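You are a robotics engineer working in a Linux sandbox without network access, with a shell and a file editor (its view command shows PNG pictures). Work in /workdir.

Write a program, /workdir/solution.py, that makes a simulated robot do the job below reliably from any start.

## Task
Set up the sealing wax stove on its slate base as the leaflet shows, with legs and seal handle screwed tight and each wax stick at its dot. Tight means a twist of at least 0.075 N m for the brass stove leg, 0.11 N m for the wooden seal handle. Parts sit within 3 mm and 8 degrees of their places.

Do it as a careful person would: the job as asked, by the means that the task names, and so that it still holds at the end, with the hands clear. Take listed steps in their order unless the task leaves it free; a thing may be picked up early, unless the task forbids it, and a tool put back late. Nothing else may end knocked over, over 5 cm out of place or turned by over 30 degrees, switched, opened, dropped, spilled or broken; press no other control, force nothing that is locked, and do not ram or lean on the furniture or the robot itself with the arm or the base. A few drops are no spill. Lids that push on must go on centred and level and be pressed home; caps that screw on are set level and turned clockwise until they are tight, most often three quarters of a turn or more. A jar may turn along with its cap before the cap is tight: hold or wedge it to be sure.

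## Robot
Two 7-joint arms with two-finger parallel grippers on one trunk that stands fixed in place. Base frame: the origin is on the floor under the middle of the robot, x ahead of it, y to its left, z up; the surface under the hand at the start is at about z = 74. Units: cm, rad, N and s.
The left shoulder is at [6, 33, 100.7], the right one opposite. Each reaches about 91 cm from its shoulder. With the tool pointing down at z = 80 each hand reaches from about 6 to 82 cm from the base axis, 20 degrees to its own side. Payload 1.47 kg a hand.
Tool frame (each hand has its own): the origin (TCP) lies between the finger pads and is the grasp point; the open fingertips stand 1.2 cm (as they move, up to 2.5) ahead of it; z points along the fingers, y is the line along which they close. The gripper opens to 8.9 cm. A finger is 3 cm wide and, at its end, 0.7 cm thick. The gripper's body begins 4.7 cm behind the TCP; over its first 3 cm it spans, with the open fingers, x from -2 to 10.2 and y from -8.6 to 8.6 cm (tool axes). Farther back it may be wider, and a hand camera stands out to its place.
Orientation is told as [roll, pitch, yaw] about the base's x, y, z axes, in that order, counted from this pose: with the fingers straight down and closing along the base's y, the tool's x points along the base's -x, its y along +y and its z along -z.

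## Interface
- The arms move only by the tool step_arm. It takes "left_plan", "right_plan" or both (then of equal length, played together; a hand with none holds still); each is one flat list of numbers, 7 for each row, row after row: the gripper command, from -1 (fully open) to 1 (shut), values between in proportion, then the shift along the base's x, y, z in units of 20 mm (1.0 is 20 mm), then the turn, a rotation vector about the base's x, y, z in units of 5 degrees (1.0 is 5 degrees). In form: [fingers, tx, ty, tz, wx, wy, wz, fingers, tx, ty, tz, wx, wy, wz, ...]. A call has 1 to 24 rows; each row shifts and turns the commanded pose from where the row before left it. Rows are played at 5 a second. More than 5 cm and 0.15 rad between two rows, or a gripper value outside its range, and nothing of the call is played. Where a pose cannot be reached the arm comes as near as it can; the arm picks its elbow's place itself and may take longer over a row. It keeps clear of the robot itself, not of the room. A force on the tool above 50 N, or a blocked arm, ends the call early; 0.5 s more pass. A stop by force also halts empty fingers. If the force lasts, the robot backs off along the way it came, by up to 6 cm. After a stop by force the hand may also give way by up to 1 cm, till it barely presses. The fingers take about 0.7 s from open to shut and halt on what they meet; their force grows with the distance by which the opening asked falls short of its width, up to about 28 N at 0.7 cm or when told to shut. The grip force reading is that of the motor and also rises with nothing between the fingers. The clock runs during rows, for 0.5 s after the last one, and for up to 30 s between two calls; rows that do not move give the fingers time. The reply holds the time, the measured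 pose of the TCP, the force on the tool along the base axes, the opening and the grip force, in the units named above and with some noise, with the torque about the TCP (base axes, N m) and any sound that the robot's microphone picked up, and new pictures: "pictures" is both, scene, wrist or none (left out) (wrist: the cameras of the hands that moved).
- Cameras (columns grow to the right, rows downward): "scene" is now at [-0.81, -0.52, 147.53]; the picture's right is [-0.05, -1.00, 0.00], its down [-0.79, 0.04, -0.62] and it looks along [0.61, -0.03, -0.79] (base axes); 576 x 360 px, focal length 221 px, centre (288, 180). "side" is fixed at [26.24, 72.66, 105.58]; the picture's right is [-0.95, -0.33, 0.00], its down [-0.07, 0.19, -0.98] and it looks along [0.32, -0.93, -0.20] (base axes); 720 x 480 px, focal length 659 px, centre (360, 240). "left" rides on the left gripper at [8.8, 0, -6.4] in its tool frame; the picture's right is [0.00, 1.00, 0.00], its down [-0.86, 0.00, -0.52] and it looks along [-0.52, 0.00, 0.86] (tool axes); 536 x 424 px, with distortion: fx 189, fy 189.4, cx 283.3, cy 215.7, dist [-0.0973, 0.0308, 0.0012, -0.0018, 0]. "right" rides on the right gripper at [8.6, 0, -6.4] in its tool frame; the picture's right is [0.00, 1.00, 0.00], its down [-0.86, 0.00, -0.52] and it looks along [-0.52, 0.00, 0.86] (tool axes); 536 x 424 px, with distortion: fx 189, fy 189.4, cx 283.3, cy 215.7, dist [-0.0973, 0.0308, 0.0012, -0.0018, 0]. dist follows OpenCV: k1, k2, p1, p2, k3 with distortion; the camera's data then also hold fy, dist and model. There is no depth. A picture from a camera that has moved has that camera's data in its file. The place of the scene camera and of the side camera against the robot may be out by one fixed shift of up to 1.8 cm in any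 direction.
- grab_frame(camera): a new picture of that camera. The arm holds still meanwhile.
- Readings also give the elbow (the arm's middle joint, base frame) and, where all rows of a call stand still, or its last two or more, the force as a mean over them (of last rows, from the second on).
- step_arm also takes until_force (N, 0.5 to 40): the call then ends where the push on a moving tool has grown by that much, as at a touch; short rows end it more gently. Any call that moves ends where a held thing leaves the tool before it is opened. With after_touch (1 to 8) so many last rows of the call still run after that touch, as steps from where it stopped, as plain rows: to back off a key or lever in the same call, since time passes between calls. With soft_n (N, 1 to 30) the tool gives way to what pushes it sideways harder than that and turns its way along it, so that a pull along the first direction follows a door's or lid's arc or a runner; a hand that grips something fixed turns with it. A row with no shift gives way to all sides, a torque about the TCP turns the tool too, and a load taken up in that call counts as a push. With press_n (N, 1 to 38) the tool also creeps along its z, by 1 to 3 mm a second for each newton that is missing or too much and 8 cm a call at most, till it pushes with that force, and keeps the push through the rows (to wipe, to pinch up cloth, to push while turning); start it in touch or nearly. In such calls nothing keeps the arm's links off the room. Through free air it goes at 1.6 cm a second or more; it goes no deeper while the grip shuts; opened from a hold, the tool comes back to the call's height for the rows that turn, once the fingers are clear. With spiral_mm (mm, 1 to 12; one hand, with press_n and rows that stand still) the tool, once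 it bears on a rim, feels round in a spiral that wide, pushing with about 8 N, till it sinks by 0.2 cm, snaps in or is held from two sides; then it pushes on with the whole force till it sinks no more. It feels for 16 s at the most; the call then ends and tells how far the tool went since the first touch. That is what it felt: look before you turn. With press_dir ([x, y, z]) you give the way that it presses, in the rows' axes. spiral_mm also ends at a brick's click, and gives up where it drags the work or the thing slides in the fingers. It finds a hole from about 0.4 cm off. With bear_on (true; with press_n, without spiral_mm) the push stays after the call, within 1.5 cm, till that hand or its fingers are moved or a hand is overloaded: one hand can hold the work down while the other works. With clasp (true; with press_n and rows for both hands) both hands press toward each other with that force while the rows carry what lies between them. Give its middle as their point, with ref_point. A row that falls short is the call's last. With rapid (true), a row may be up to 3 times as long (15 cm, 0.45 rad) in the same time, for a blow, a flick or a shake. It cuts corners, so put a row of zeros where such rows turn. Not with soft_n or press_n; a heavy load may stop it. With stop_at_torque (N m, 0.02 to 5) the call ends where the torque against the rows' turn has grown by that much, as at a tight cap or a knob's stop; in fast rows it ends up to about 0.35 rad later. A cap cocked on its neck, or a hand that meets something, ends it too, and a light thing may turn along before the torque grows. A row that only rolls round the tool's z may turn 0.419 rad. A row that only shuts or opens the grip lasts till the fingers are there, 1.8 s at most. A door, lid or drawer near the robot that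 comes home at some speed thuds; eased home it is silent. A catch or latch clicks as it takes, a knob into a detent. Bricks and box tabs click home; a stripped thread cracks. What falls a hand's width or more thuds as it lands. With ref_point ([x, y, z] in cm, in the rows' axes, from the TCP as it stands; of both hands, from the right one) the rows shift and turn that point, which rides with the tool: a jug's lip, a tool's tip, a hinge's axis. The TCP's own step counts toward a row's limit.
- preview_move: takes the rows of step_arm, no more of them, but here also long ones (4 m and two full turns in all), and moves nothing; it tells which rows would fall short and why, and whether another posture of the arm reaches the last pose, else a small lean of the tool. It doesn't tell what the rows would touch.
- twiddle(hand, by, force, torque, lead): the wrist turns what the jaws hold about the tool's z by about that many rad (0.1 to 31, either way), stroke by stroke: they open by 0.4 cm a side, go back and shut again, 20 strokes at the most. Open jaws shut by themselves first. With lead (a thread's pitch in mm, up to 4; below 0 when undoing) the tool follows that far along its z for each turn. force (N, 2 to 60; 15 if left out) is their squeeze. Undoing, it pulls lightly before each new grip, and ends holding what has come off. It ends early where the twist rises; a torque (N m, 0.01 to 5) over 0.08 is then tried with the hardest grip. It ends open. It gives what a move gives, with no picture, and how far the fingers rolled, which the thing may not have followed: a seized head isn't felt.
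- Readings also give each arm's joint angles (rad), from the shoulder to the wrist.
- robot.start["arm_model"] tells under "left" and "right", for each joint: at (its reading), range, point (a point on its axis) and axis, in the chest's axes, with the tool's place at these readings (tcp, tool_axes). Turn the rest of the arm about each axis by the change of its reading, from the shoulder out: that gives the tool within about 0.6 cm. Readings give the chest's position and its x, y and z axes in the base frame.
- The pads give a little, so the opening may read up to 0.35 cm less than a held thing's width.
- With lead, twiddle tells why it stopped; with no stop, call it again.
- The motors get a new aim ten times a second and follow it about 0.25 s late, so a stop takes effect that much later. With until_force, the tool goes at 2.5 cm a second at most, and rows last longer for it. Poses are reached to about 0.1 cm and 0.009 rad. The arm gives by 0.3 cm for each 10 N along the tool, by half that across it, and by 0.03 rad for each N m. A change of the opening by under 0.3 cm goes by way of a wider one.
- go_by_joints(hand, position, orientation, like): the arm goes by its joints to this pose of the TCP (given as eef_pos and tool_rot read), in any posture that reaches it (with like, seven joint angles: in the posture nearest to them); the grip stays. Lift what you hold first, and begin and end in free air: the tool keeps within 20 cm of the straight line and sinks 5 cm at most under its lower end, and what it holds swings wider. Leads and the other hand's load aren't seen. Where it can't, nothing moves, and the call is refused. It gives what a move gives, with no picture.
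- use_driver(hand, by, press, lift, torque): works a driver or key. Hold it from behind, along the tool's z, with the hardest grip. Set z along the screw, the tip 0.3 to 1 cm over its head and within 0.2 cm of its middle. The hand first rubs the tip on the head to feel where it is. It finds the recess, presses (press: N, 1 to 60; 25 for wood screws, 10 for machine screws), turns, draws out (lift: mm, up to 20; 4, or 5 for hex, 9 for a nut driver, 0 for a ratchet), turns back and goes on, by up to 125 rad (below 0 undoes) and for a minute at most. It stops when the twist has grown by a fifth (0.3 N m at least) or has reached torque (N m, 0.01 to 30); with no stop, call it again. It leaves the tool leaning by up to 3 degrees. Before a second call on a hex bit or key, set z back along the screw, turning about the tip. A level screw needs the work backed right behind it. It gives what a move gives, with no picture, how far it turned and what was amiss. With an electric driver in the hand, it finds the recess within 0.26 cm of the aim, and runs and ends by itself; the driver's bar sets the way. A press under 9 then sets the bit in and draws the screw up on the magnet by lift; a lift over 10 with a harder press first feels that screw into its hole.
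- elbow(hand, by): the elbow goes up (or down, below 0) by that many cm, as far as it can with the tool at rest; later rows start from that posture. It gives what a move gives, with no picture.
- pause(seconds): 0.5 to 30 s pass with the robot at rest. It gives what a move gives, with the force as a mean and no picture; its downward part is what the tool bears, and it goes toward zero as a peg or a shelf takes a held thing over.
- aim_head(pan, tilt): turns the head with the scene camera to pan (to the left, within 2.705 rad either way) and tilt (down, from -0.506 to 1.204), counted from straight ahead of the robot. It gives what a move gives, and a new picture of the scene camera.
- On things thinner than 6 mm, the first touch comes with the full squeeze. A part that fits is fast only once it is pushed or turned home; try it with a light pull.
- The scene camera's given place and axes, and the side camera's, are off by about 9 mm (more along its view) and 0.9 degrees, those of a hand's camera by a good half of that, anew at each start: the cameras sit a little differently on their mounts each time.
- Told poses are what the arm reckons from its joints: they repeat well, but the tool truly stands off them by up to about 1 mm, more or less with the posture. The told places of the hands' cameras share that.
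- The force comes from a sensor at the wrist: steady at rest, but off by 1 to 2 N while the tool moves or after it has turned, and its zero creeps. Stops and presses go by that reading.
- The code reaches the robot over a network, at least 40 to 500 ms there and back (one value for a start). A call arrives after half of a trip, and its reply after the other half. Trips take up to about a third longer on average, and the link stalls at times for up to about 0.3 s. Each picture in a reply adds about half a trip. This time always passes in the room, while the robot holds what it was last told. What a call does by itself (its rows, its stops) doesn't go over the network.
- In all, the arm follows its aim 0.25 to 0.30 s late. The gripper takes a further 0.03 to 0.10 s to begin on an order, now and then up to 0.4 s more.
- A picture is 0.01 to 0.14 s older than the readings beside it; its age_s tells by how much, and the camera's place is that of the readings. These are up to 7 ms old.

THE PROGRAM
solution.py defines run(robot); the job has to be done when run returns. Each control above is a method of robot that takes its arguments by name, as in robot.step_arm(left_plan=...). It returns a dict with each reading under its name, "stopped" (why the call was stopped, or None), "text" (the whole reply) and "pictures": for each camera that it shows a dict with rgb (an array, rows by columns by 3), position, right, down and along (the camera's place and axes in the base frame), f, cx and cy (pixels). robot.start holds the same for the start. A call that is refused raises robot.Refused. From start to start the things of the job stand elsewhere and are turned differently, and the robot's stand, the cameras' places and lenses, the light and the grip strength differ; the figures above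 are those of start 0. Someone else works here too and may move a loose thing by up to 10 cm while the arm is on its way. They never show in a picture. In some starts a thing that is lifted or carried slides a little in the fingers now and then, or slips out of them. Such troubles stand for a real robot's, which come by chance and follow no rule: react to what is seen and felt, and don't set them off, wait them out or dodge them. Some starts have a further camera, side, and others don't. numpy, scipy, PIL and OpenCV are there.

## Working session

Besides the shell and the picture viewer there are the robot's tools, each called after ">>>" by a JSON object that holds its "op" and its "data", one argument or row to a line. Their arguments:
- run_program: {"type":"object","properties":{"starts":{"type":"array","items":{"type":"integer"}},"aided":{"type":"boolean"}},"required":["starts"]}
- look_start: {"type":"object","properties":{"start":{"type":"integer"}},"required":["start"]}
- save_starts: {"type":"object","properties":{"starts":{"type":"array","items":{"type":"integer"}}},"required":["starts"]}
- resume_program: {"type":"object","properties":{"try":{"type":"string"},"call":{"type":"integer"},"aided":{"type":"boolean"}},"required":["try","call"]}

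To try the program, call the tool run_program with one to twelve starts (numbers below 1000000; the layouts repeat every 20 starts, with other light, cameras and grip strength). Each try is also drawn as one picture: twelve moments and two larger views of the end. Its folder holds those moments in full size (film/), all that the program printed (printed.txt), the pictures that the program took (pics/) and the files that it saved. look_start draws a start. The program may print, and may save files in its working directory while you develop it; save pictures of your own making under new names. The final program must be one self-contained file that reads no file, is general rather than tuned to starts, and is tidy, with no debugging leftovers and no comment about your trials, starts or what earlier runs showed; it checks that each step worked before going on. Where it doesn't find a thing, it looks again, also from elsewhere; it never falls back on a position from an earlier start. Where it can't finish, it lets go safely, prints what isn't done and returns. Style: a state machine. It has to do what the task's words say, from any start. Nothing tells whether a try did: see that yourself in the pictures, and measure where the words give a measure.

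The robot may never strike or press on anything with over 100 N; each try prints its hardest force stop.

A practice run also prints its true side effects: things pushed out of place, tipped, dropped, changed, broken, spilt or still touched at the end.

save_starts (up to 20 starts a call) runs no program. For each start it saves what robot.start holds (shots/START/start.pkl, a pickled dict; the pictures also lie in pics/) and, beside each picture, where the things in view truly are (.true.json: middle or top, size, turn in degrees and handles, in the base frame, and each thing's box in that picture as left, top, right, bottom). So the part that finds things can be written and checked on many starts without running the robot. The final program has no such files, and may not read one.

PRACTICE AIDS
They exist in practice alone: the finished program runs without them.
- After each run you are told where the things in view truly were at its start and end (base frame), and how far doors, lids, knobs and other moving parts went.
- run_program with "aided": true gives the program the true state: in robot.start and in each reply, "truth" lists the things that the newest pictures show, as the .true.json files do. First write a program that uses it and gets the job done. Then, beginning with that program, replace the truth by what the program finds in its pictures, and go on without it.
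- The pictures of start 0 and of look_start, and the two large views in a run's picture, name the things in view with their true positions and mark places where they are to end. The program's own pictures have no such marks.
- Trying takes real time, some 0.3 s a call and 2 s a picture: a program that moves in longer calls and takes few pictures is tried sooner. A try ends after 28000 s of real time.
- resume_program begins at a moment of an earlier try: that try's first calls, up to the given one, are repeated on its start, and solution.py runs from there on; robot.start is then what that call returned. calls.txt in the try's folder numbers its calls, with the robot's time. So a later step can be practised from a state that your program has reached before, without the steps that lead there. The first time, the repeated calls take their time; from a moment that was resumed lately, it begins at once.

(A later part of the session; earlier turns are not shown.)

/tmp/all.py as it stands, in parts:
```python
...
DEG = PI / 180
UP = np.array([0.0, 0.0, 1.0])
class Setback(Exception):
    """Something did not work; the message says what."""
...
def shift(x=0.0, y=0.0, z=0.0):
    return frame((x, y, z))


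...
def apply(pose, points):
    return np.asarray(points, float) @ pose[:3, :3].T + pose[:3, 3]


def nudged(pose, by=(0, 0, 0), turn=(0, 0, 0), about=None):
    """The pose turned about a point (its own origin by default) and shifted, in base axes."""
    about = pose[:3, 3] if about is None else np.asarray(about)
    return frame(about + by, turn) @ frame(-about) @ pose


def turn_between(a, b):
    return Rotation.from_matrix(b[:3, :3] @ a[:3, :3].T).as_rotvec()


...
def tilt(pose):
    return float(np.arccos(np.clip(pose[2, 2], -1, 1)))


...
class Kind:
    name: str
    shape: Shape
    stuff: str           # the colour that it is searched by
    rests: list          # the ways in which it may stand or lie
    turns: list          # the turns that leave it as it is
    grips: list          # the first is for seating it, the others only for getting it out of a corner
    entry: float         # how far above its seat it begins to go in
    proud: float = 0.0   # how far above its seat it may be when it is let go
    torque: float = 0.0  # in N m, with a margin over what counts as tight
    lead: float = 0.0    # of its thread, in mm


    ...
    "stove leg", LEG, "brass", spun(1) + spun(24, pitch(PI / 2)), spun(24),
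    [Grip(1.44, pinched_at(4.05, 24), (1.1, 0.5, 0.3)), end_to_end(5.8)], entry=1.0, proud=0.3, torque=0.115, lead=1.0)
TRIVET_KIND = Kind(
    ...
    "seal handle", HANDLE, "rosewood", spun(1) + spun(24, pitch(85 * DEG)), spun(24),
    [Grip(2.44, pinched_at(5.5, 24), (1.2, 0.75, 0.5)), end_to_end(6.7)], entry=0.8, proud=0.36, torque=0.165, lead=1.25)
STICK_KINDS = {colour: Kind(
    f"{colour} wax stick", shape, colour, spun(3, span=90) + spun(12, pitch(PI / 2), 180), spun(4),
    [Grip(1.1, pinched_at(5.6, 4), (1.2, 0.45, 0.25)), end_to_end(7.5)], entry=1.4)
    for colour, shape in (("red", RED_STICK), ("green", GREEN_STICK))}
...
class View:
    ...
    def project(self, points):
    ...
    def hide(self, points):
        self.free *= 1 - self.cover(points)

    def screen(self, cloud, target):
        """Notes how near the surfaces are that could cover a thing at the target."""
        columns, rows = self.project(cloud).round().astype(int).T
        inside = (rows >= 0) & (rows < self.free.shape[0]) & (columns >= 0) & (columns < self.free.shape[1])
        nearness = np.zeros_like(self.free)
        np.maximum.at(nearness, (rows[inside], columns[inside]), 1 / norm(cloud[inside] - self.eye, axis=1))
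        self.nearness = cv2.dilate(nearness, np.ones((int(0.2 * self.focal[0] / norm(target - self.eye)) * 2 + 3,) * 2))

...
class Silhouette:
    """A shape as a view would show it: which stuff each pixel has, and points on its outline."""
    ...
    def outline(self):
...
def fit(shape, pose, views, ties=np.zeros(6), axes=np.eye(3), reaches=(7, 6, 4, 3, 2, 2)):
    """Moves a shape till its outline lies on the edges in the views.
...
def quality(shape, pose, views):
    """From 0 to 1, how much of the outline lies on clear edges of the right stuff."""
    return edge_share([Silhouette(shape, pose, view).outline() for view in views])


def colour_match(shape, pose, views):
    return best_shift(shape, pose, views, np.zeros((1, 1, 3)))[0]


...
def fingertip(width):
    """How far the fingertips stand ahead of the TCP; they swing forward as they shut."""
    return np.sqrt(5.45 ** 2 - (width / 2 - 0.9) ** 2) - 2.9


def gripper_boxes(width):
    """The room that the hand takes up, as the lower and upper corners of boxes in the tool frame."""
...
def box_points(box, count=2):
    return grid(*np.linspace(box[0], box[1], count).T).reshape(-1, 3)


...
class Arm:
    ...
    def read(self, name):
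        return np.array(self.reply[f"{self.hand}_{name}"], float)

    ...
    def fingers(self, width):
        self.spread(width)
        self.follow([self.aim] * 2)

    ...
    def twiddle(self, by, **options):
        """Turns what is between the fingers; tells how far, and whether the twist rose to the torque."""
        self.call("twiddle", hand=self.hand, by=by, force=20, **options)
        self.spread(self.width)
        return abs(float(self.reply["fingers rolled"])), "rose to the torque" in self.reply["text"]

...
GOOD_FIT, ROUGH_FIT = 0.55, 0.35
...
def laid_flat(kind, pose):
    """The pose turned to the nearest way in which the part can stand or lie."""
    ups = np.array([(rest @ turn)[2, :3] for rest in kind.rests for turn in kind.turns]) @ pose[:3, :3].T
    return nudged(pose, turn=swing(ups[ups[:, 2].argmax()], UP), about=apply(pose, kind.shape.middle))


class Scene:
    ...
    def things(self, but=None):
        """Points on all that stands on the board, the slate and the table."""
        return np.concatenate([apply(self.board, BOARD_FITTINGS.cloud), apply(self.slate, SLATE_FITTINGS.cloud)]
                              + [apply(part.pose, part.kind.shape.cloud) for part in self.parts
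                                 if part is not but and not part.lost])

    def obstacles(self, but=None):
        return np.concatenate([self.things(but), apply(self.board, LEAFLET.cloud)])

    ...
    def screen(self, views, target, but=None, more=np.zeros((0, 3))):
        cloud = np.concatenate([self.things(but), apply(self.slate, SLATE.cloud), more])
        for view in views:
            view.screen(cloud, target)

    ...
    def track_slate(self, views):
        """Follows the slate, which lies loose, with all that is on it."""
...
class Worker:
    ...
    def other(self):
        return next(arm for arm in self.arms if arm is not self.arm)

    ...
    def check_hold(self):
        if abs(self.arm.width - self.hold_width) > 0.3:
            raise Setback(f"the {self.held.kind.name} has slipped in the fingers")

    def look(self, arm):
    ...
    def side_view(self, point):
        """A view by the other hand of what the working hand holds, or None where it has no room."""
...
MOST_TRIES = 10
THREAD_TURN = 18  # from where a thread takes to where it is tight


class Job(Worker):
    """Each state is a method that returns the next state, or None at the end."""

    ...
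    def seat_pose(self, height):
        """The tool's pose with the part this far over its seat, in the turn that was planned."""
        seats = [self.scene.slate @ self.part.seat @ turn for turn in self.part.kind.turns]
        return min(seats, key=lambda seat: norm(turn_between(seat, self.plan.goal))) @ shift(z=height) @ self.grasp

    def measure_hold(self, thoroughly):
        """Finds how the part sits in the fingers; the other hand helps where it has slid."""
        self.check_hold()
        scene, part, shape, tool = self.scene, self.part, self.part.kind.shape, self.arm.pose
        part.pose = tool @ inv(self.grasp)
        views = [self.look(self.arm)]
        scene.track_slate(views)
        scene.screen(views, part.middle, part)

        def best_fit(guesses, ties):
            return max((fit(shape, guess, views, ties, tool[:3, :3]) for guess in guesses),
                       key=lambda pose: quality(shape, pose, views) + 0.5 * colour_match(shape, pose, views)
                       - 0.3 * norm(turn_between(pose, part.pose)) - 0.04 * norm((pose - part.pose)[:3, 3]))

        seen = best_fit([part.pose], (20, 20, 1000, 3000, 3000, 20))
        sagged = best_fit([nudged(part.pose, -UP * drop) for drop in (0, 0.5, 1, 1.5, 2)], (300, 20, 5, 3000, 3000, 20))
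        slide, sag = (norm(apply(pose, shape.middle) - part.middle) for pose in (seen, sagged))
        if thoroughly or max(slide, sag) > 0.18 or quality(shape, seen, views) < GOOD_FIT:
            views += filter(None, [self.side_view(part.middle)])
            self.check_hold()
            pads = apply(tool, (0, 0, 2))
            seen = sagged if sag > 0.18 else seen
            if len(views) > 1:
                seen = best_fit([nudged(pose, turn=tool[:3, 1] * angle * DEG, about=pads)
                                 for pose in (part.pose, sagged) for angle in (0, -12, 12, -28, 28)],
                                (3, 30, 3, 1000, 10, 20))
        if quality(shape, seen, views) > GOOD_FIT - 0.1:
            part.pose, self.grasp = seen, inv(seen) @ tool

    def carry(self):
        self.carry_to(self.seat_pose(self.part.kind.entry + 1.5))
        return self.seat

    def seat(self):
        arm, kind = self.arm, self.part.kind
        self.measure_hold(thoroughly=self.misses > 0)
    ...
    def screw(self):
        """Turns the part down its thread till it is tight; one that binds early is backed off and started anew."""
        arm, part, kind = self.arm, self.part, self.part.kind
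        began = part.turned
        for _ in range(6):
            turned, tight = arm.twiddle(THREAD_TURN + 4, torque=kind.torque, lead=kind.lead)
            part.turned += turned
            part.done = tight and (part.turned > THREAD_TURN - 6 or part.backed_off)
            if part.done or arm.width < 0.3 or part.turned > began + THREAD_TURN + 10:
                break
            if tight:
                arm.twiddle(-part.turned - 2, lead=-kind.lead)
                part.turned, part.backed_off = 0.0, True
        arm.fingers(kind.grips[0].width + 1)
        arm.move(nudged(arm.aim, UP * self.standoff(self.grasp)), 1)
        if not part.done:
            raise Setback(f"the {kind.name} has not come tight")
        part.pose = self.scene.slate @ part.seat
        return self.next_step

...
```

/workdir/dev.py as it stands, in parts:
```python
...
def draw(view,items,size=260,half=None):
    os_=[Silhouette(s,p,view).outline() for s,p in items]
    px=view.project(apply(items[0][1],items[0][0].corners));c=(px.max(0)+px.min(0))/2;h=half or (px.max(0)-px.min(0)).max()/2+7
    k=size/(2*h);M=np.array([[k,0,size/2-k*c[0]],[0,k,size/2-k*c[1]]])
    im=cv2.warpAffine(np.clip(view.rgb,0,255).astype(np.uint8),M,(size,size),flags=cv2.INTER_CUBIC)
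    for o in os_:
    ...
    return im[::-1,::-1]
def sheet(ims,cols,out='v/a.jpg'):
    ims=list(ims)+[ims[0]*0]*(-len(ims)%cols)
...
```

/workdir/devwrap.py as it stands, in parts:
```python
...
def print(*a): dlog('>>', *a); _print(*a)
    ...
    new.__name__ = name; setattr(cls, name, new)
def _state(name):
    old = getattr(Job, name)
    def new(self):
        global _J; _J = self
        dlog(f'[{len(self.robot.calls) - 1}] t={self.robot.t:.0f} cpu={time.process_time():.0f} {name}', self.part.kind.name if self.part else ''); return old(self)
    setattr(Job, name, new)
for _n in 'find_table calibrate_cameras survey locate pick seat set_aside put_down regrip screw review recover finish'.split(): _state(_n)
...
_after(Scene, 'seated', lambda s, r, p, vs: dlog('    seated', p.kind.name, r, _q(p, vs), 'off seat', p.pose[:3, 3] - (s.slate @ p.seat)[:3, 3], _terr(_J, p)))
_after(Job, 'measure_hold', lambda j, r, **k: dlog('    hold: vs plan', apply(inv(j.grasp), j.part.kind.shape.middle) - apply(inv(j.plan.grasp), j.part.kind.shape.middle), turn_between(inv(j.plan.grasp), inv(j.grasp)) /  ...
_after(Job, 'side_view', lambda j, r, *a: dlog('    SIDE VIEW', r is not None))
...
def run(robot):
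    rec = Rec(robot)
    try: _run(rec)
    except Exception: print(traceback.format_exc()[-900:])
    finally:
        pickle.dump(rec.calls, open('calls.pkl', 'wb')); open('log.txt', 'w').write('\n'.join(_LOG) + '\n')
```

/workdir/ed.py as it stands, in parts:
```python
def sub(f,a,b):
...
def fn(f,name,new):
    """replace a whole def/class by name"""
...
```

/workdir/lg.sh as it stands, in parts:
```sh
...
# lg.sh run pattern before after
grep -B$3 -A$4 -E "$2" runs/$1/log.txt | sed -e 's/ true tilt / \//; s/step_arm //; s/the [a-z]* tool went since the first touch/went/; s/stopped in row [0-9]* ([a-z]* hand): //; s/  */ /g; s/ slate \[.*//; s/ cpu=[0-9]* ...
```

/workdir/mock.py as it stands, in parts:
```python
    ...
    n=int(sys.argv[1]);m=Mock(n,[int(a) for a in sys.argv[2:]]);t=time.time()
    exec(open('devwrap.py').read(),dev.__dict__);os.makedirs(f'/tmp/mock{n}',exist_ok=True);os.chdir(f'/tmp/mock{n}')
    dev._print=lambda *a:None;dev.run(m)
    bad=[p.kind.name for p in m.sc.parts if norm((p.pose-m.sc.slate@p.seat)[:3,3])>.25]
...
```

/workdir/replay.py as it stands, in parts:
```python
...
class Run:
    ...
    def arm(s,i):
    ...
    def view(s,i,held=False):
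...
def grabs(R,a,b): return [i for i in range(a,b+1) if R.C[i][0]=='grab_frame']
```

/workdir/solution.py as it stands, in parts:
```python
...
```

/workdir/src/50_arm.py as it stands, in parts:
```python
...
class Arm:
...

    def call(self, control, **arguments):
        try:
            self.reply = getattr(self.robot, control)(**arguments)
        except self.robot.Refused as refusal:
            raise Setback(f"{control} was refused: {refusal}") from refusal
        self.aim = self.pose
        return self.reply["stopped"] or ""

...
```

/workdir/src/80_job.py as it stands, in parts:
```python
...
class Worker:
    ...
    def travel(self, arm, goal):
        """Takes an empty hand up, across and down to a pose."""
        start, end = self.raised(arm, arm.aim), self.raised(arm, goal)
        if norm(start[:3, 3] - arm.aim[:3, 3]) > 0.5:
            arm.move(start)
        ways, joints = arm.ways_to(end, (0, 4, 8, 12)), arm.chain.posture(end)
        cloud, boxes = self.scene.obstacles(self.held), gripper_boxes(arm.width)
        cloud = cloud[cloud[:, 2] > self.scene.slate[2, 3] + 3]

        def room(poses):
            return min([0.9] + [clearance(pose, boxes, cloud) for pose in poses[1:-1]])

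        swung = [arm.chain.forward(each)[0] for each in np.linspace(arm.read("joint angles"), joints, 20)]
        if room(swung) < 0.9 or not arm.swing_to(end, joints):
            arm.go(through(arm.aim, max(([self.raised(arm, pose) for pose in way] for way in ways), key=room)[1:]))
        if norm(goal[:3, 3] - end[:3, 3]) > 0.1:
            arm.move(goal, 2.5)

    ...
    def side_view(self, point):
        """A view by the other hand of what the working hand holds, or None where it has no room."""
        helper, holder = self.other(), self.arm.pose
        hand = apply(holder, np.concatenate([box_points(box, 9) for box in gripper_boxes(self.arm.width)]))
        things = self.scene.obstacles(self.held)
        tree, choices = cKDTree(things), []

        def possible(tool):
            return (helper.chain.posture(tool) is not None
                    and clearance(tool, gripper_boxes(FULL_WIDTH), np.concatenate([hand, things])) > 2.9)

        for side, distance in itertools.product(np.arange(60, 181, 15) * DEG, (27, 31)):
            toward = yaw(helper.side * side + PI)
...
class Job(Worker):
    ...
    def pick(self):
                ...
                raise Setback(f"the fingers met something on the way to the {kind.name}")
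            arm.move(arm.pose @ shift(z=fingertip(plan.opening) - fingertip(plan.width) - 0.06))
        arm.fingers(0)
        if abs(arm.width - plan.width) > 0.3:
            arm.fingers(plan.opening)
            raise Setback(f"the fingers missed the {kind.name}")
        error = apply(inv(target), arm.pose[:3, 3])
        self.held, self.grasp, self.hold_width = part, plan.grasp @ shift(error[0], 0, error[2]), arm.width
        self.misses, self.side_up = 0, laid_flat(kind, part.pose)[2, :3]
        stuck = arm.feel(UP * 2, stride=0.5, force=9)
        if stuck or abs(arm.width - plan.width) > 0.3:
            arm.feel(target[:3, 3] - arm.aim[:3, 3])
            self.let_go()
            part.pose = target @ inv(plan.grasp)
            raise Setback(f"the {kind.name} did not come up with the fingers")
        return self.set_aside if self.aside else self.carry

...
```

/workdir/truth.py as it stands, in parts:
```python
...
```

View /workdir/v/a.jpg

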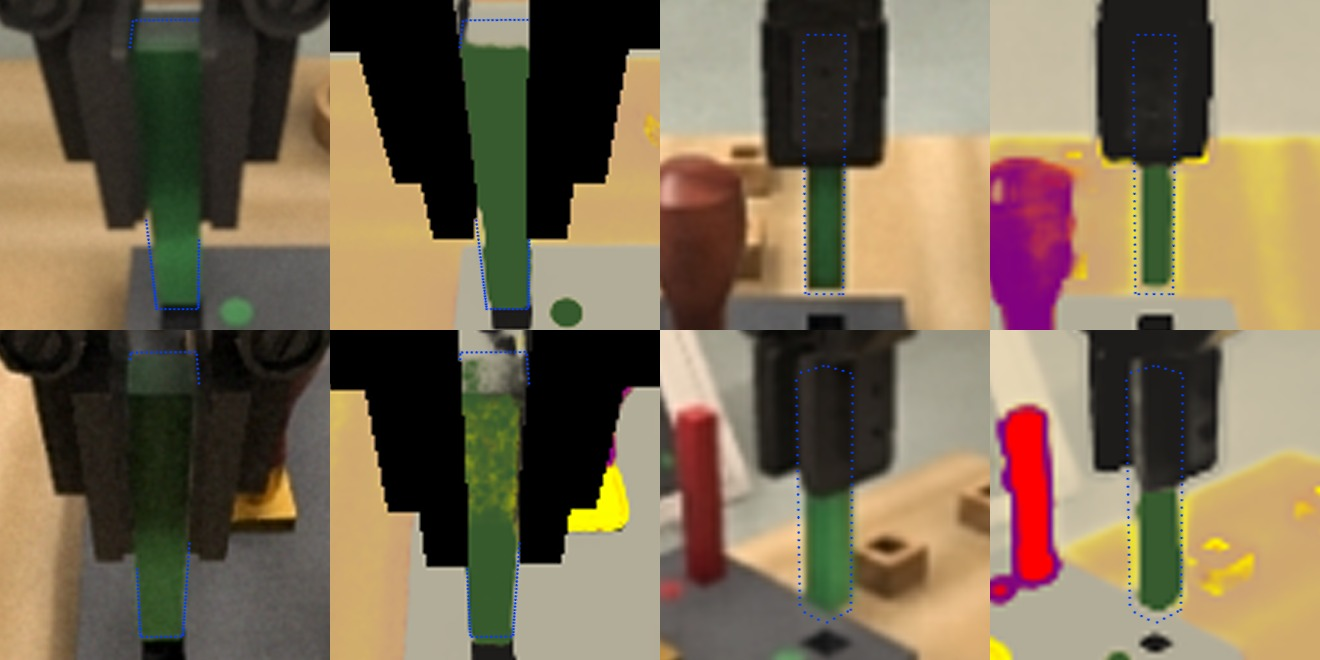

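```bash
cd /workdir && cat > e11.py <<'E'
from replay import *
import re
cv2.setNumThreads(1)
for run in sorted(glob.glob('runs/01[12]_*'))[int(sys.argv[1])::2]:
    run=run[5:];R=Run(run);L=open(f'runs/{run}/log.txt').read().split('\n');H=[(int(m[1]),m[2]) for l in L for m in[re.match(r'\[(\d+)\] t=\S+ cpu=\S+ (.*)',l)] if m]
    for (a,n),(b,_) in zip(H,H[1:]):
        if n.startswith('seat') and 'stick' in n:
            sh=RED_STICK if 'red' in n else GREEN_STICK
            gs=grabs(R,a+1,b);v=R.view(gs[0],True);tool=R.arm(gs[0]).pose
            t=[t for t in things(R.C[gs[0]][2].get('truth')) if n[5:] in t['name']][0]
            P=tool@inv(shift(z=6.94)@TOOL_DOWN)
            if tilt(P)>.05: continue
            v.hide(apply(tool,box_points([(-1,-1,-3),(1,1,2)])))
            r=[]
            for d in (0,.5,1,1.5,2):
                s=fit(sh,nudged(P,-UP*d),[v],(300,20,5,3000,3000,20),tool[:3,:3]);dz=P[2,3]-s[2,3]
                r.append((round(quality(sh,s,[v])+.5*colour_match(sh,s,[v])-.04*abs(dz),2),round(dz,2)))
            print(run,n[5:10],'true',round(P[2,3]+3.75-t['centre'][2]-(R.sc.board[2,3]-75.1),2),'best',max(r)[1],np.array(r).T.tolist())
E
export OMP_NUM_THREADS=1 OPENBLAS_NUM_THREADS=1; python3 e11.py 0 & python3 e11.py 1; wait
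```

```text
011_start10 red w true 0.05 best -0.1 [[1.2, 1.14, 0.91, 0.85, 0.75], [-0.1, 0.06, 1.0, 1.5, 2.0]]
011_start10 green true -0.07 best 0.1 [[0.84, 1.0, 0.83, 0.75, 0.69], [-0.23, 0.1, 1.0, 1.5, 2.0]]
011_start3 red w true -0.07 best -0.16 [[0.96, 0.93, 0.95, 0.89, 0.79], [-0.16, -0.07, 1.0, 1.5, 2.0]]
011_start3 green true -0.03 best 0.13 [[0.88, 1.07, 0.87, 0.83, 0.73], [-0.1, 0.13, 1.0, 1.5, 2.0]]
011_start6 red w true -0.01 best -0.1 [[1.24, 1.22, 0.92, 0.86, 0.75], [-0.1, -0.04, 1.0, 1.5, 2.0]]
011_start6 green true -0.04 best -0.07 [[1.06, 1.03, 0.77, 0.74, 0.66], [-0.07, 0.02, 1.0, 1.5, 2.0]]
012_start13 green true 0.02 best 0.06 [[0.87, 1.04, 0.85, 0.8, 0.71], [-0.09, 0.06, 1.0, 1.5, 2.0]]
012_start15 red w true -0.08 best -0.1 [[1.18, 1.17, 0.9, 0.82, 0.81], [-0.1, -0.03, 1.0, 1.5, 2.0]]
012_start15 green true -0.02 best -0.01 [[1.11, 1.07, 0.84, 0.8, 0.72], [-0.01, 0.06, 0.99, 1.5, 2.0]]
012_start18 red w true -0.02 best 1.0 [[0.93, 0.9, 0.93, 0.86, 0.77], [-0.11, -0.02, 1.0, 1.5, 2.0]]
012_start18 green true -0.09 best 0.24 [[1.14, 1.14, 0.97, 0.86, 0.77], [0.16, 0.24, 0.96, 1.5, 2.0]]
012_start4 red w true -0.04 best -0.06 [[0.93, 0.89, 0.92, 0.87, 0.74], [-0.06, 0.05, 0.99, 1.5, 2.0]]
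012_start4 green true -0.01 best -0.03 [[0.87, 0.81, 0.82, 0.76, 0.69], [-0.03, 0.13, 1.0, 1.5, 2.0]]
012_start47 red w true 0.02 best -0.18 [[0.96, 0.86, 0.93, 0.85, 0.74], [-0.18, -0.01, 1.0, 1.5, 2.0]]
012_start47 green true -0.07 best 0.28 [[0.91, 1.03, 0.9, 0.85, 0.73], [-0.17, 0.28, 1.0, 1.5, 2.0]]
011_start1 red w true 1.14 best 0.95 [[0.94, 1.05, 1.06, 0.99, 0.77], [0.02, 0.85, 0.95, 1.12, 1.99]]
011_start1 red w true 1.04 best 1.41 [[0.81, 1.06, 1.19, 1.2, 1.09], [-0.0, 0.51, 1.25, 1.41, 1.97]]
011_start1 green true -0.05 best 1.0 [[0.94, 0.87, 0.97, 0.91, 0.8], [-0.1, 0.06, 1.0, 1.5, 2.0]]
011_start11 red w true -0.03 best 1.0 [[0.91, 0.87, 0.94, 0.87, 0.77], [-0.14, -0.03, 1.0, 1.5, 2.0]]
011_start11 green true -0.09 best 0.01 [[0.93, 1.19, 0.9, 0.84, 0.73], [-0.07, 0.01, 1.0, 1.5, 2.0]]
011_start5 red w true -0.02 best -0.06 [[0.93, 1.2, 0.95, 0.87, 0.79], [-0.12, -0.06, 1.0, 1.5, 2.0]]
011_start5 green true 0.0 best 0.06 [[0.89, 1.12, 0.92, 0.84, 0.74], [-0.14, 0.06, 1.0, 1.5, 2.0]]
012_start0 red w true -0.01 best 0.1 [[0.87, 1.04, 0.84, 0.78, 0.68], [-0.16, 0.1, 1.0, 1.5, 2.0]]
012_start0 green true 0.02 best 0.13 [[0.94, 1.13, 0.96, 0.88, 0.78], [-0.07, 0.13, 1.0, 1.5, 2.0]]
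012_start14 red w true -0.07 best -0.0 [[0.91, 1.19, 0.91, 0.85, 0.74], [-0.11, -0.0, 1.0, 1.5, 2.0]]
012_start14 green true -0.0 best 0.0 [[0.87, 1.0, 0.8, 0.76, 0.69], [-0.1, 0.0, 1.0, 1.5, 2.0]]
012_start16 red w true -0.04 best 1.0 [[0.86, 0.82, 0.86, 0.79, 0.7], [-0.15, -0.04, 1.0, 1.5, 2.0]]
012_start16 green true -0.07 best 0.45 [[0.87, 1.01, 0.86, 0.8, 0.71], [-0.22, 0.45, 1.0, 1.5, 2.0]]
012_start19 red w true -0.0 best 1.0 [[0.93, 0.91, 0.96, 0.87, 0.8], [-0.08, 0.01, 1.0, 1.5, 2.0]]
012_start19 green true 0.03 best 0.05 [[0.9, 1.01, 0.82, 0.77, 0.7], [-0.03, 0.05, 0.99, 1.5, 2.0]]
012_start42 red w true -0.1 best -0.1 [[0.95, 0.93, 0.93, 0.87, 0.76], [-0.1, -0.03, 1.0, 1.5, 2.0]]
012_start42 green true 0.01 best 0.09 [[0.93, 1.13, 0.95, 0.9, 0.8], [-0.13, 0.09, 1.0, 1.5, 2.0]]
```

```bash
cd /workdir && cat > e12.py <<'E'
from replay import *
import re
ims=[];tops=[]
for run in sorted(glob.glob('runs/01[12]_*')):
    run=run[5:];R=Run(run);L=open(f'runs/{run}/log.txt').read().split('\n');H=[(int(m[1]),m[2]) for l in L for m in[re.match(r'\[(\d+)\] t=\S+ cpu=\S+ (.*)',l)] if m]
    for (a,n),(b,_) in zip(H,H[1:]):
        if n.startswith('seat') and 'stick' in n:
            sh=RED_STICK if 'red' in n else GREEN_STICK
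            gs=grabs(R,a+1,b);v=R.view(gs[0],True);tool=R.arm(gs[0]).pose
            P=tool@inv(shift(z=6.94)@TOOL_DOWN)
            c=v.project(apply(tool,(0,0,2))).astype(int);tops.append(cv2.resize(np.clip(v.rgb[c[1]-65:c[1]+70,c[0]-18:c[0]+18]*1.5,0,255).astype(np.uint8),None,fx=2.2,fy=2.2)[::-1,::-1])
            if run in('011_start5',):
                v.hide(apply(tool,box_points([(-1,-1,-3),(1,1,2)])))
                for d in (0,.5):
                    s=fit(sh,nudged(P,-UP*d),[v],(300,20,5,3000,3000,20),tool[:3,:3]);o=Silhouette(sh,s,v).outline();print(len(o.points),quality(sh,s,[v]));ims.append(draw(v,[(sh,s)],330))
sheet(ims,4,'v/b.jpg');sheet(tops,17)
a,b=Image.open('v/a.jpg'),Image.open('v/b.jpg');c=Image.new('RGB',(a.width,a.height+b.height));c.paste(a);c.paste(b,(0,a.height));c.save('v/a.jpg',quality=90)
E
python3 e12.py
```

```text
65 0.9349882493910255
64 0.9202010042886613
65 0.8912721506218146
67 0.7851112213467688
```

View /workdir/v/a.jpg

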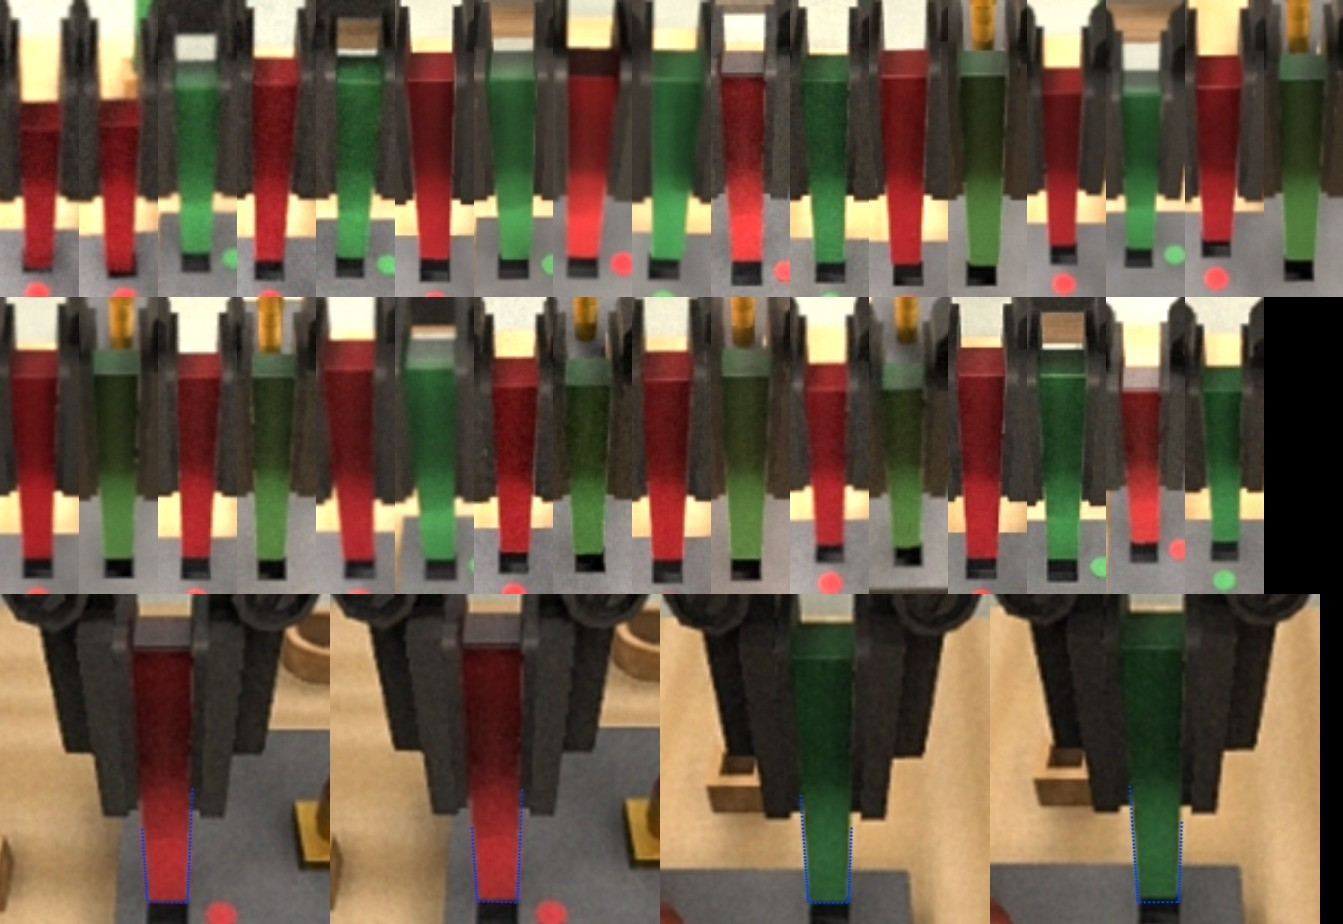

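```bash
cd /workdir && sed -i 's/+.5\*colour_match(sh,s,\[v\])//' e11.py && export OMP_NUM_THREADS=1 OPENBLAS_NUM_THREADS=1; (python3 e11.py 0 & python3 e11.py 1; wait) | sed 's/\], \[.*//' | cut -c5-90
```

```text
start10 red w true 0.05 best -0.1 [[0.89, 0.82, 0.64, 0.58, 0.5
start10 green true -0.07 best -0.23 [[0.84, 0.67, 0.55, 0.47, 0.43
start3 red w true -0.07 best -0.16 [[0.96, 0.93, 0.67, 0.61, 0.52
start3 green true -0.03 best -0.1 [[0.88, 0.76, 0.59, 0.55, 0.47
start6 red w true -0.01 best -0.1 [[0.92, 0.9, 0.64, 0.58, 0.5
start6 green true -0.04 best -0.07 [[0.88, 0.84, 0.57, 0.53, 0.45
start13 green true 0.02 best -0.09 [[0.87, 0.79, 0.6, 0.56, 0.47
start15 red w true -0.08 best -0.1 [[0.87, 0.86, 0.62, 0.56, 0.56
start15 green true -0.02 best -0.01 [[0.91, 0.87, 0.64, 0.59, 0.51
start18 red w true -0.02 best -0.11 [[0.93, 0.9, 0.65, 0.59, 0.52
start18 green true -0.09 best 0.24 [[0.87, 0.87, 0.68, 0.59, 0.51
start4 red w true -0.04 best -0.06 [[0.93, 0.89, 0.64, 0.6, 0.5
start4 green true -0.01 best -0.03 [[0.87, 0.81, 0.63, 0.57, 0.49
start47 red w true 0.02 best -0.18 [[0.96, 0.86, 0.63, 0.58, 0.49
start47 green true -0.07 best -0.17 [[0.91, 0.73, 0.62, 0.58, 0.48
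start1 red w true 1.14 best 0.95 [[0.72, 0.77, 0.77, 0.69, 0.51
start1 red w true 1.04 best 1.41 [[0.81, 0.81, 0.87, 0.88, 0.8
start1 green true -0.05 best -0.1 [[0.94, 0.87, 0.67, 0.63, 0.53
start11 red w true -0.03 best -0.14 [[0.91, 0.87, 0.65, 0.59, 0.51
start11 green true -0.09 best -0.07 [[0.93, 0.89, 0.61, 0.56, 0.47
start5 red w true -0.02 best -0.12 [[0.93, 0.92, 0.67, 0.6, 0.53
start5 green true 0.0 best -0.14 [[0.89, 0.78, 0.62, 0.56, 0.49
start0 red w true -0.01 best -0.16 [[0.87, 0.74, 0.57, 0.53, 0.44
start0 green true 0.02 best -0.07 [[0.94, 0.84, 0.66, 0.6, 0.51
start14 red w true -0.07 best -0.11 [[0.91, 0.86, 0.63, 0.58, 0.49
start14 green true -0.0 best -0.1 [[0.87, 0.82, 0.62, 0.56, 0.48
start16 red w true -0.04 best -0.15 [[0.86, 0.82, 0.59, 0.53, 0.46
start16 green true -0.07 best -0.22 [[0.87, 0.69, 0.58, 0.53, 0.45
start19 red w true -0.0 best -0.08 [[0.93, 0.91, 0.68, 0.6, 0.54
start19 green true 0.03 best -0.03 [[0.9, 0.87, 0.66, 0.59, 0.52
start42 red w true -0.1 best -0.1 [[0.95, 0.93, 0.66, 0.61, 0.52
start42 green true 0.01 best -0.13 [[0.93, 0.82, 0.66, 0.62, 0.53
```

```bash
cd /workdir && cat > e13.py <<'E'
from ed import *
fn('80','measure_hold','''
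    def measure_hold(self, thoroughly):
        """Finds how the part sits in the fingers; the other hand helps where it has slid."""
        self.check_hold()
        scene, part, shape, tool = self.scene, self.part, self.part.kind.shape, self.arm.pose
        part.pose = tool @ inv(self.grasp)
        views = [self.look(self.arm)]
        scene.track_slate(views)
        scene.screen(views, part.middle, part)

        def best_fit(drops, angles, ties):
            guesses = [nudged(part.pose, -UP * drop, tool[:3, 1] * angle * DEG, apply(tool, (0, 0, 2)))
                       for drop, angle in itertools.product(drops, angles)]
            return max((fit(shape, guess, views, ties, tool[:3, :3]) for guess in guesses),
                       key=lambda pose: quality(shape, pose, views) - 0.3 * norm(turn_between(pose, part.pose))
                       - 0.04 * slide(pose))

        def slide(pose):
            return norm(apply(pose, shape.middle) - part.middle)

        drops = (0, 0.5, 1, 1.5, 2)
        seen = best_fit([0], [0], SHIFTING)
        if (thoroughly or max(slide(seen), slide(best_fit(drops, [0], SAGGING))) > 0.2
                or quality(shape, seen, views) < GOOD_FIT):
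            if part.kind in STICK_KINDS.values():  # the top of a stick mirrors the hand
                views[0].hide(apply(tool, box_points([(-1, -1, -3), (1, 1, 2)])))
            views += filter(None, [self.side_view(part.middle)])
            self.check_hold()
            moved = (best_fit(drops, (0, -12, 12, -28, 28), SWINGING) if len(views) > 1
                     else best_fit(drops, [0], SAGGING))
            seen = max(best_fit([0], [0], SHIFTING), moved,
                       key=lambda pose: quality(shape, pose, views) - 0.03 * (pose is moved))
        if quality(shape, seen, views) > GOOD_FIT - 0.1:
            part.pose, self.grasp = seen, inv(seen) @ tool
''')
sub('80','''THREAD_TURN = 18  # from where a thread takes to where it is tight
''','''THREAD_TURN = 18  # from where a thread takes to where it is tight

# Ties, in the tool's axes, for the ways in which a part may move between the pads.
SHIFTING, SAGGING, SWINGING = (20, 20, 1000, 3000, 3000, 20), (300, 20, 5, 3000, 3000, 20), (3, 30, 3, 1000, 10, 20)
''')
# torque margins
sub('27',"torque: float = 0.0  # in N m, with a margin over what counts as tight","torque: float = 0.0  # what counts as tight, in N m")
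sub('27',"torque=0.115","torque=0.075")
sub('27',"torque=0.165","torque=0.11")
sub('80','''            turned, tight = arm.twiddle(THREAD_TURN + 4, torque=kind.torque, lead=kind.lead)
''','''            margin = 1.5 if part.turned < THREAD_TURN + 3.5 else 1.2  # a weak grip slips short of the wider margin
            turned, tight = arm.twiddle(max(THREAD_TURN - part.turned, 0) + 4, torque=margin * kind.torque,
                                        lead=kind.lead)
''')
sub('devwrap.py','''        global _J; _J = self
''','''        global _J; _J = self
        _SNAPS.append((len(self.robot.calls) - 1, name, _snap(self)))
''')
sub('devwrap.py','''def _state(name):''','''_SNAPS = []
def _snap(j):
    s = j.scene
    if not s or not s.parts: return None
    return dict(board=s.board, slate=s.slate, parts=[(p.pose, p.lost, p.done, p.tries, p.turned) for p in s.parts], part=j.part and s.parts.index(j.part), held=bool(j.held), grasp=j.grasp, hold_width=j.hold_width, side_up=j.side_up, arm=j.arms.index(j.arm), cal=[(a.mount, a.offset) for a in j.arms], plan=j.plan and (j.plan.cost, j.arms.index(j.plan.arm), *j.plan[2:]), misses=j.misses)
def _state(name):''')
sub('devwrap.py',"pickle.dump(rec.calls, open('calls.pkl', 'wb'));","pickle.dump(rec.calls, open('calls.pkl', 'wb')); pickle.dump(_SNAPS, open('snaps.pkl', 'wb'));")
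E
python3 e13.py; cat > e14.py <<'E'
from replay import *
import dev
for run,a,k in (('012_start0',341,9),('012_start16',283,9),('012_start18',321,9),('012_start42',276,9),('012_start47',346,8),('011_start1',265,8),('011_start11',42,0),('011_start3',42,0),('011_start3',253,7),('012_start0',107,2)):
    R=Run(run);gs=grabs(R,a+1,a+12)[:2];j=Job(R);j.scene=R.sc;j.part=j.held=p=R.sc.parts[k]
    for q in R.sc.parts[:k]: q.pose,q.lost,q.done=R.sc.slate@q.seat,False,True
    v=R.view(gs[0],True);v2=R.view(gs[1]);j.arm=R.arm(gs[0]);j.hold_width=j.arm.width;tool=j.arm.pose
    g=p.kind.grips[0];j.grasp=g.pinches[0]@shift(z=g.depths[0]-fingertip(g.width))
    j.look=lambda arm:v
    def sv(pt):
        R.sc.screen([v2],pt,p,apply(tool,np.concatenate([box_points(box,9) for box in gripper_boxes(j.arm.width)])));return v2
    j.side_view=sv;t0=time.time();j.measure_hold(True)
    sh=p.kind.shape;c=apply(p.pose,(sh.corners.max(0)+sh.corners.min(0))/2)
    t=min(things(R.C[gs[0]][2].get('truth')),key=lambda t:norm(c-t['centre']))
    print(run,p.kind.name,c-t['centre']-UP*(R.sc.board[2,3]-75.1),round(tilt(p.pose)/DEG,1),t['tilt'],[round(quality(sh,p.pose,[x]),2) for x in(v,v2)],round(time.time()-t0,1))
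E
python3 e14.py
```

```text
012_start0 green wax stick [ 0.05 -0.07  0.02] 0.1 0 [0.93, 0.83] 0.4
012_start16 green wax stick [0.   0.15 0.14] 0.9 0 [0.89, 0.95] 0.4
012_start18 green wax stick [0.07 0.01 0.13] 1.6 0 [0.86, 0.85] 0.4
012_start42 green wax stick [0.07 0.02 0.11] 0.4 0 [0.92, 0.98] 0.4
012_start47 red wax stick [-0.13  0.02 -0.  ] 0.5 0 [0.98, 0.75] 0.4
011_start1 red wax stick [ 0.07  0.05 -0.02] 1.5 1 [0.84, 0.84] 0.5
011_start11 tea light [-0.06 -0.95  0.41] 14.9 0 [0.05, 0.07] 0.4
011_start3 tea light [-0.14  0.   -0.02] 2.3 0 [0.87, 0.66] 0.5
011_start3 seal handle [-0.18 -0.02 -0.03] 0.3 2 [0.54, 0.83] 0.7
012_start0 stove leg [ 0.12 -0.03  0.19] 0.5 0 [0.88, 0.92] 0.6
```

```bash
cd /workdir && python3 - <<'E'
from ed import *
sub('80','''        self.misses, self.side_up = 0, laid_flat(kind, part.pose)[2, :3]
''','''        self.misses, self.side_up, part.turned = 0, laid_flat(kind, part.pose)[2, :3], 0.0
''')
E
grep -A200 "locate melting" /tmp/mock16/log.txt | grep -v "plan None" | sed 's/  */ /g; s/cpu=[0-9]*//' | cut -c1-150 | head -70; grep -A1 -B1 "MOCK" /tmp/mock18/log.txt
```

```text
[219] t=535  locate melting spoon
 search melting spoon True [0.93 0.95] at [ 42.42 -46.59 74.64] tilt 5.0 err [ 0. 0.01 -0.01] true tilt 5 dyaw 0.1
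[224] t=545  pick melting spoon
 plan right cost 0.35 tcp [-5. -0. 3.11] lean 0 slant 5 open 2.4 twist -0.2>2.1 0.3s
 track melting spoon True [0.93 0.94 0.98] at [ 42.43 -46.59 74.64] tilt 5.0 err [ 0.01 0.02 -0.01] true tilt 5 dyaw 0.0
 #233 step_arm the held thing left the tool
>> Setback: the held thing left the tool.
[233] t=558  recover melting spoon
[234] t=560  locate melting spoon
 search melting spoon True [0.95 0.97] at [ 43.91 -43.63 75.03] tilt 13.5 err [-0.01 0.18 -0.71] true tilt 166 dyaw 0.1
[240] t=570  pick melting spoon
 plan right cost 0.92 tcp [-6.02 0. 3.17] lean 15 slant 2 open 2.4 twist 1.3>2.2 0.4s
 track melting spoon True [0.95 0.96 0.96] at [ 43.91 -43.64 75.04] tilt 13.4 err [-0.01 0.17 -0.7 ] true tilt 166 dyaw 0.0
[254] t=593  seat melting spoon
 hold: vs plan [ 0. 0.01 -0. ] [ 0. -0. 0.] at [52.68 -5.3 85.63] tilt 0.0 err [-0.01 0.02 -0.71] true tilt 179 dyaw 0.0 slate [ 52.7 -11.94 77.17]
 sunk True [3] [-0. -0. -0.4] F [0. 0. 0.]
[259] t=600  locate melting spoon
 seated melting spoon False [0. 0.02] off seat [ 0.01 0.04 -0.4 ] at [52.69 -5.25 82.63] tilt 0.0 err [-0.01 0.02 4.7 ] true tilt 180 dyaw 0.0
 search melting spoon True [0.92 0.91] at [52.65 -5.23 77.19] tilt 5.5 err [-0.05 0.04 -0.74] true tilt 180 dyaw -0.1
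[265] t=613  pick melting spoon
>> Setback: there is no room to take hold of the melting spoon.
[265] t=613  recover melting spoon
[265] t=613  locate melting spoon
 search melting spoon True [0.95 0.92] at [52.67 -5.23 77.17] tilt 0.7 err [-0.03 0.04 -0.76] true tilt 180 dyaw -0.0
[269] t=617  pick melting spoon
 plan left cost 4.14 tcp [-8. 0. 3.41] lean 0 slant 1 open 2.4 twist -2.2>-2.2 0.6s
 track melting spoon True [0.95 0.93 0.97] at [52.67 -5.23 77.17] tilt 1.4 err [-0.03 0.04 -0.76] true tilt 180 dyaw -0.0
MOCK HIT things left -0.6 [52.74 -1.13 79.82]
MOCK HIT things left -0.58 [52.74 -1.13 80.62]
MOCK HIT things left -0.56 [52.74 -1.13 81.42]
MOCK HIT things left -0.52 [52.74 -1.13 81.82]
[276] t=628  set_aside melting spoon
MOCK HIT things left -0.27 [52.74 -1.13 85.75]
 SIDE VIEW True
 hold: vs plan [-0.13 -0.01 -0.27] [ 0. -3.94 -0.01] at [39.18 2.42 78.6 ] tilt 3.9 err [-0.01 -0.11 -0.6 ] true tilt 179 dyaw -0.0 slate [ 52.68 -11.
[290] t=651  locate melting spoon
 search melting spoon True [0.97 0.94] at [39.21 2.67 75.2 ] tilt 0.8 err [-0. 0.02 -0.73] true tilt 180 dyaw -0.0
[296] t=661  pick melting spoon
 plan left cost 0.78 tcp [-5. -0. 3.41] lean 0 slant 1 open 2.4 twist 0.9>0.9 0.5s
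 track melting spoon True [0.96 0.94 0.97] at [39.22 2.66 75.22] tilt 0.3 err [ 0.01 0.01 -0.71] true tilt 180 dyaw 0.0
[307] t=677  seat melting spoon
 hold: vs plan [-0. -0.02 -0. ] [ 0. 0. -0.04] at [52.68 -5.29 85.63] tilt 0.0 err [ 0.01 0.01 -0.71] true tilt 180 dyaw 0.1 slate [ 52.71 -12.01 77.1
 sunk True [3] [-0. -0. -0.4] F [0. 0. 0.]
[312] t=684  locate melting spoon
 seated melting spoon False [0.01 0.01] off seat [ 0.01 -0.03 -0.4 ] at [52.7 -5.32 82.63] tilt 0.0 err [0.01 0.01 4.7 ] true tilt 180 dyaw 0.1
 search melting spoon True [0.74 0.91] at [52.61 -5.31 77.25] tilt 14.6 err [-0.08 0.02 -0.69] true tilt 180 dyaw -0.1
[318] t=691  pick melting spoon
 plan left cost 0.91 tcp [-5. -0.58 3.33] lean 15 slant 0 open 2.4 twist -2.2>-2.3 0.5s
 track melting spoon True [0.71 0.9 0.87] at [52.62 -5.3 77.25] tilt 13.5 err [-0.07 0.03 -0.68] true tilt 180 dyaw 0.3
[328] t=706  seat melting spoon
 hold: vs plan [ 0. -0.02 -0. ] [0. 0. 0.18] at [52.68 -5.29 85.63] tilt 0.0 err [ 0.05 0.03 -0.68] true tilt 166 dyaw -0.0 slate [ 52.68 -11.98 77.17
 sunk True [3] [-0. -0. -0.4] F [0. 0. 0.]
[333] t=713  locate melting spoon
 seated melting spoon False [0.02 0. ] off seat [-0.01 -0. -0.4 ] at [52.68 -5.29 82.63] tilt 0.0 err [0.01 0.03 4.7 ] true tilt 180 dyaw 0.0
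 search melting spoon True [0.82 0.92] at [52.47 -5.3 77.33] tilt 37.8 err [-0.2 0.03 -0.61] true tilt 180 dyaw 0.5
[339] t=720  pick melting spoon
>> Setback: there is no room to take hold of the melting spoon.
[339] t=720  recover melting spoon
[339] t=720  locate melting spoon
 search melting spoon True [0.67 0.95] at [52.67 -5.27 77.93] tilt 180.0 err [ 0. 0.05 -0. ] true tilt 180 dyaw -0.0
[343] t=727  pick melting spoon
 plan left cost 0.88 tcp [-5. -0. -1.07] lean 180 slant 0 open 2.4 twist 0.9>0.6 0.4s
 track melting spoon True [0.69 0.95 0.57] at [52.67 -5.28 77.93] tilt 180.0 err [0.01 0.04 0. ] true tilt 180 dyaw 0.1
[350] t=740  set_aside melting spoon
 SIDE VIEW True
 hold: vs plan [ 0.03 -0.02 0.03] [ 0. -0.12 0.02] at [38.82 2.49 78.41] tilt 179.9 err [ 0.01 0.01 -0.03] true tilt 180 dyaw 0.0 slate [ 52.69 -12.02
[364] t=763  locate melting spoon
 search melting spoon True [0.93 0.96] at [38.78 2.53 75.22] tilt 1.6 err [-0. 0.02 -0.71] true tilt 180 dyaw -0.0
[370] t=771  pick melting spoon
 plan left cost 0.87 tcp [-5. -0. 3.41] lean 0 slant 2 open 2.4 twist 0.6>0.9 0.5s
[144] t=307 cpu=35 set_aside stove leg
MOCK HIT other hand right [ 49.96 -16.26  99.08] [60.6  11.77 82.32]
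MOCK HIT other hand right [48.48 -5.21 97.72] [60.6  11.77 82.32]
MOCK HIT other hand right [48.48 -5.21 97.72] [60.6  11.77 82.32]
MOCK HIT other hand right [ 49.96 -16.26  99.08] [60.6  11.77 82.32]
    SIDE VIEW True
```

```bash
cd /workdir && python3 - <<'E'
from ed import *
sub('80','''        cloud, boxes = self.scene.obstacles(self.held), gripper_boxes(arm.width)
        cloud = cloud[cloud[:, 2] > self.scene.slate[2, 3] + 3]
''','''        cloud, boxes = self.scene.obstacles(self.held), gripper_boxes(arm.width)
        cloud = np.concatenate([cloud[cloud[:, 2] > self.scene.slate[2, 3] + 3]]
                               + [each.hand_points() for each in self.arms if each is not arm])
''')
sub('80','''        helper, holder = self.other(), self.arm.pose
        hand = apply(holder, np.concatenate([box_points(box, 9) for box in gripper_boxes(self.arm.width)]))
''','''        helper, holder, hand = self.other(), self.arm.pose, self.arm.hand_points()
''')
sub('50','''    def call(self, control''','''    def hand_points(self):
        return apply(self.pose, np.concatenate([box_points(box, 9) for box in gripper_boxes(self.width)]))

    def call(self, control''')
sub('mock.py',"dev._print=lambda","dev.wrong_side_up=lambda sh,P,vs: sh is SPOON and (tilt(P)>PI/2)!=(tilt(m.sc.parts[5].pose)>PI/2)\n    dev._print=lambda")
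E
cat > dropwrap.py <<'E'


# ======== DROP TEST ONLY
_go = Arm.go
_D = {}
def _drop_go(self, poses):
    j = _J
    if not _D:
        _D['rng'] = rng = np.random.default_rng(int(abs(self.robot.start['pictures']['scene']['position'][0]) * 1000) + 1)
        _D['parts'] = list(rng.choice(10, 3, replace=False, p=np.array([3, 1, 1, 1, 3, 3, 3, 3, 2, 2]) / 22)); _D['way'] = None
    if j.held and self is j.arm and not j.aside and j.scene.parts.index(j.held) in _D['parts']:
        if _D['way'] is None: _D['way'] = _D['rng'].random() * (4 + norm((j.seat_pose(2) - self.pose)[:3, 3]))
        gone = np.cumsum([norm((b - a)[:3, 3]) for a, b in zip([self.aim] + poses, poses)])
        if gone[-1] > _D['way']:
            k = int(np.searchsorted(gone, _D['way'])) + 1
            _go(self, poses[:k]); _D['parts'].remove(j.scene.parts.index(j.held)); _D['way'] = None
            print('TEST DROP', j.held.kind.name, 'foot at', apply(inv(j.scene.slate), (self.pose @ inv(j.grasp))[:3, 3]).round(1))
            self.fingers(self.width + 0.8); self.fingers(0)
            raise Setback('test')
        _D['way'] -= gone[-1]
    _go(self, poses)
Arm.go = _drop_go
E
cat > build.sh <<'E'
#!/bin/bash
cd /workdir; cat src/*.py > solution.py
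if [ "$1" = dev ]; then cat devwrap.py >> solution.py; fi
if [ "$1" = drop ]; then cat devwrap.py dropwrap.py >> solution.py; fi
python3 -c "import time;t=time.time();import solution;print('built',round(time.time()-t,1),'s')"
E
python3 mock.py 16 1 4 9; ./build.sh drop
```

```text
['16', '1', '4', '9'] sim 878s real 59s bad [] 
    3x >> Setback: the held thing left the tool.
built 0.4 s
```

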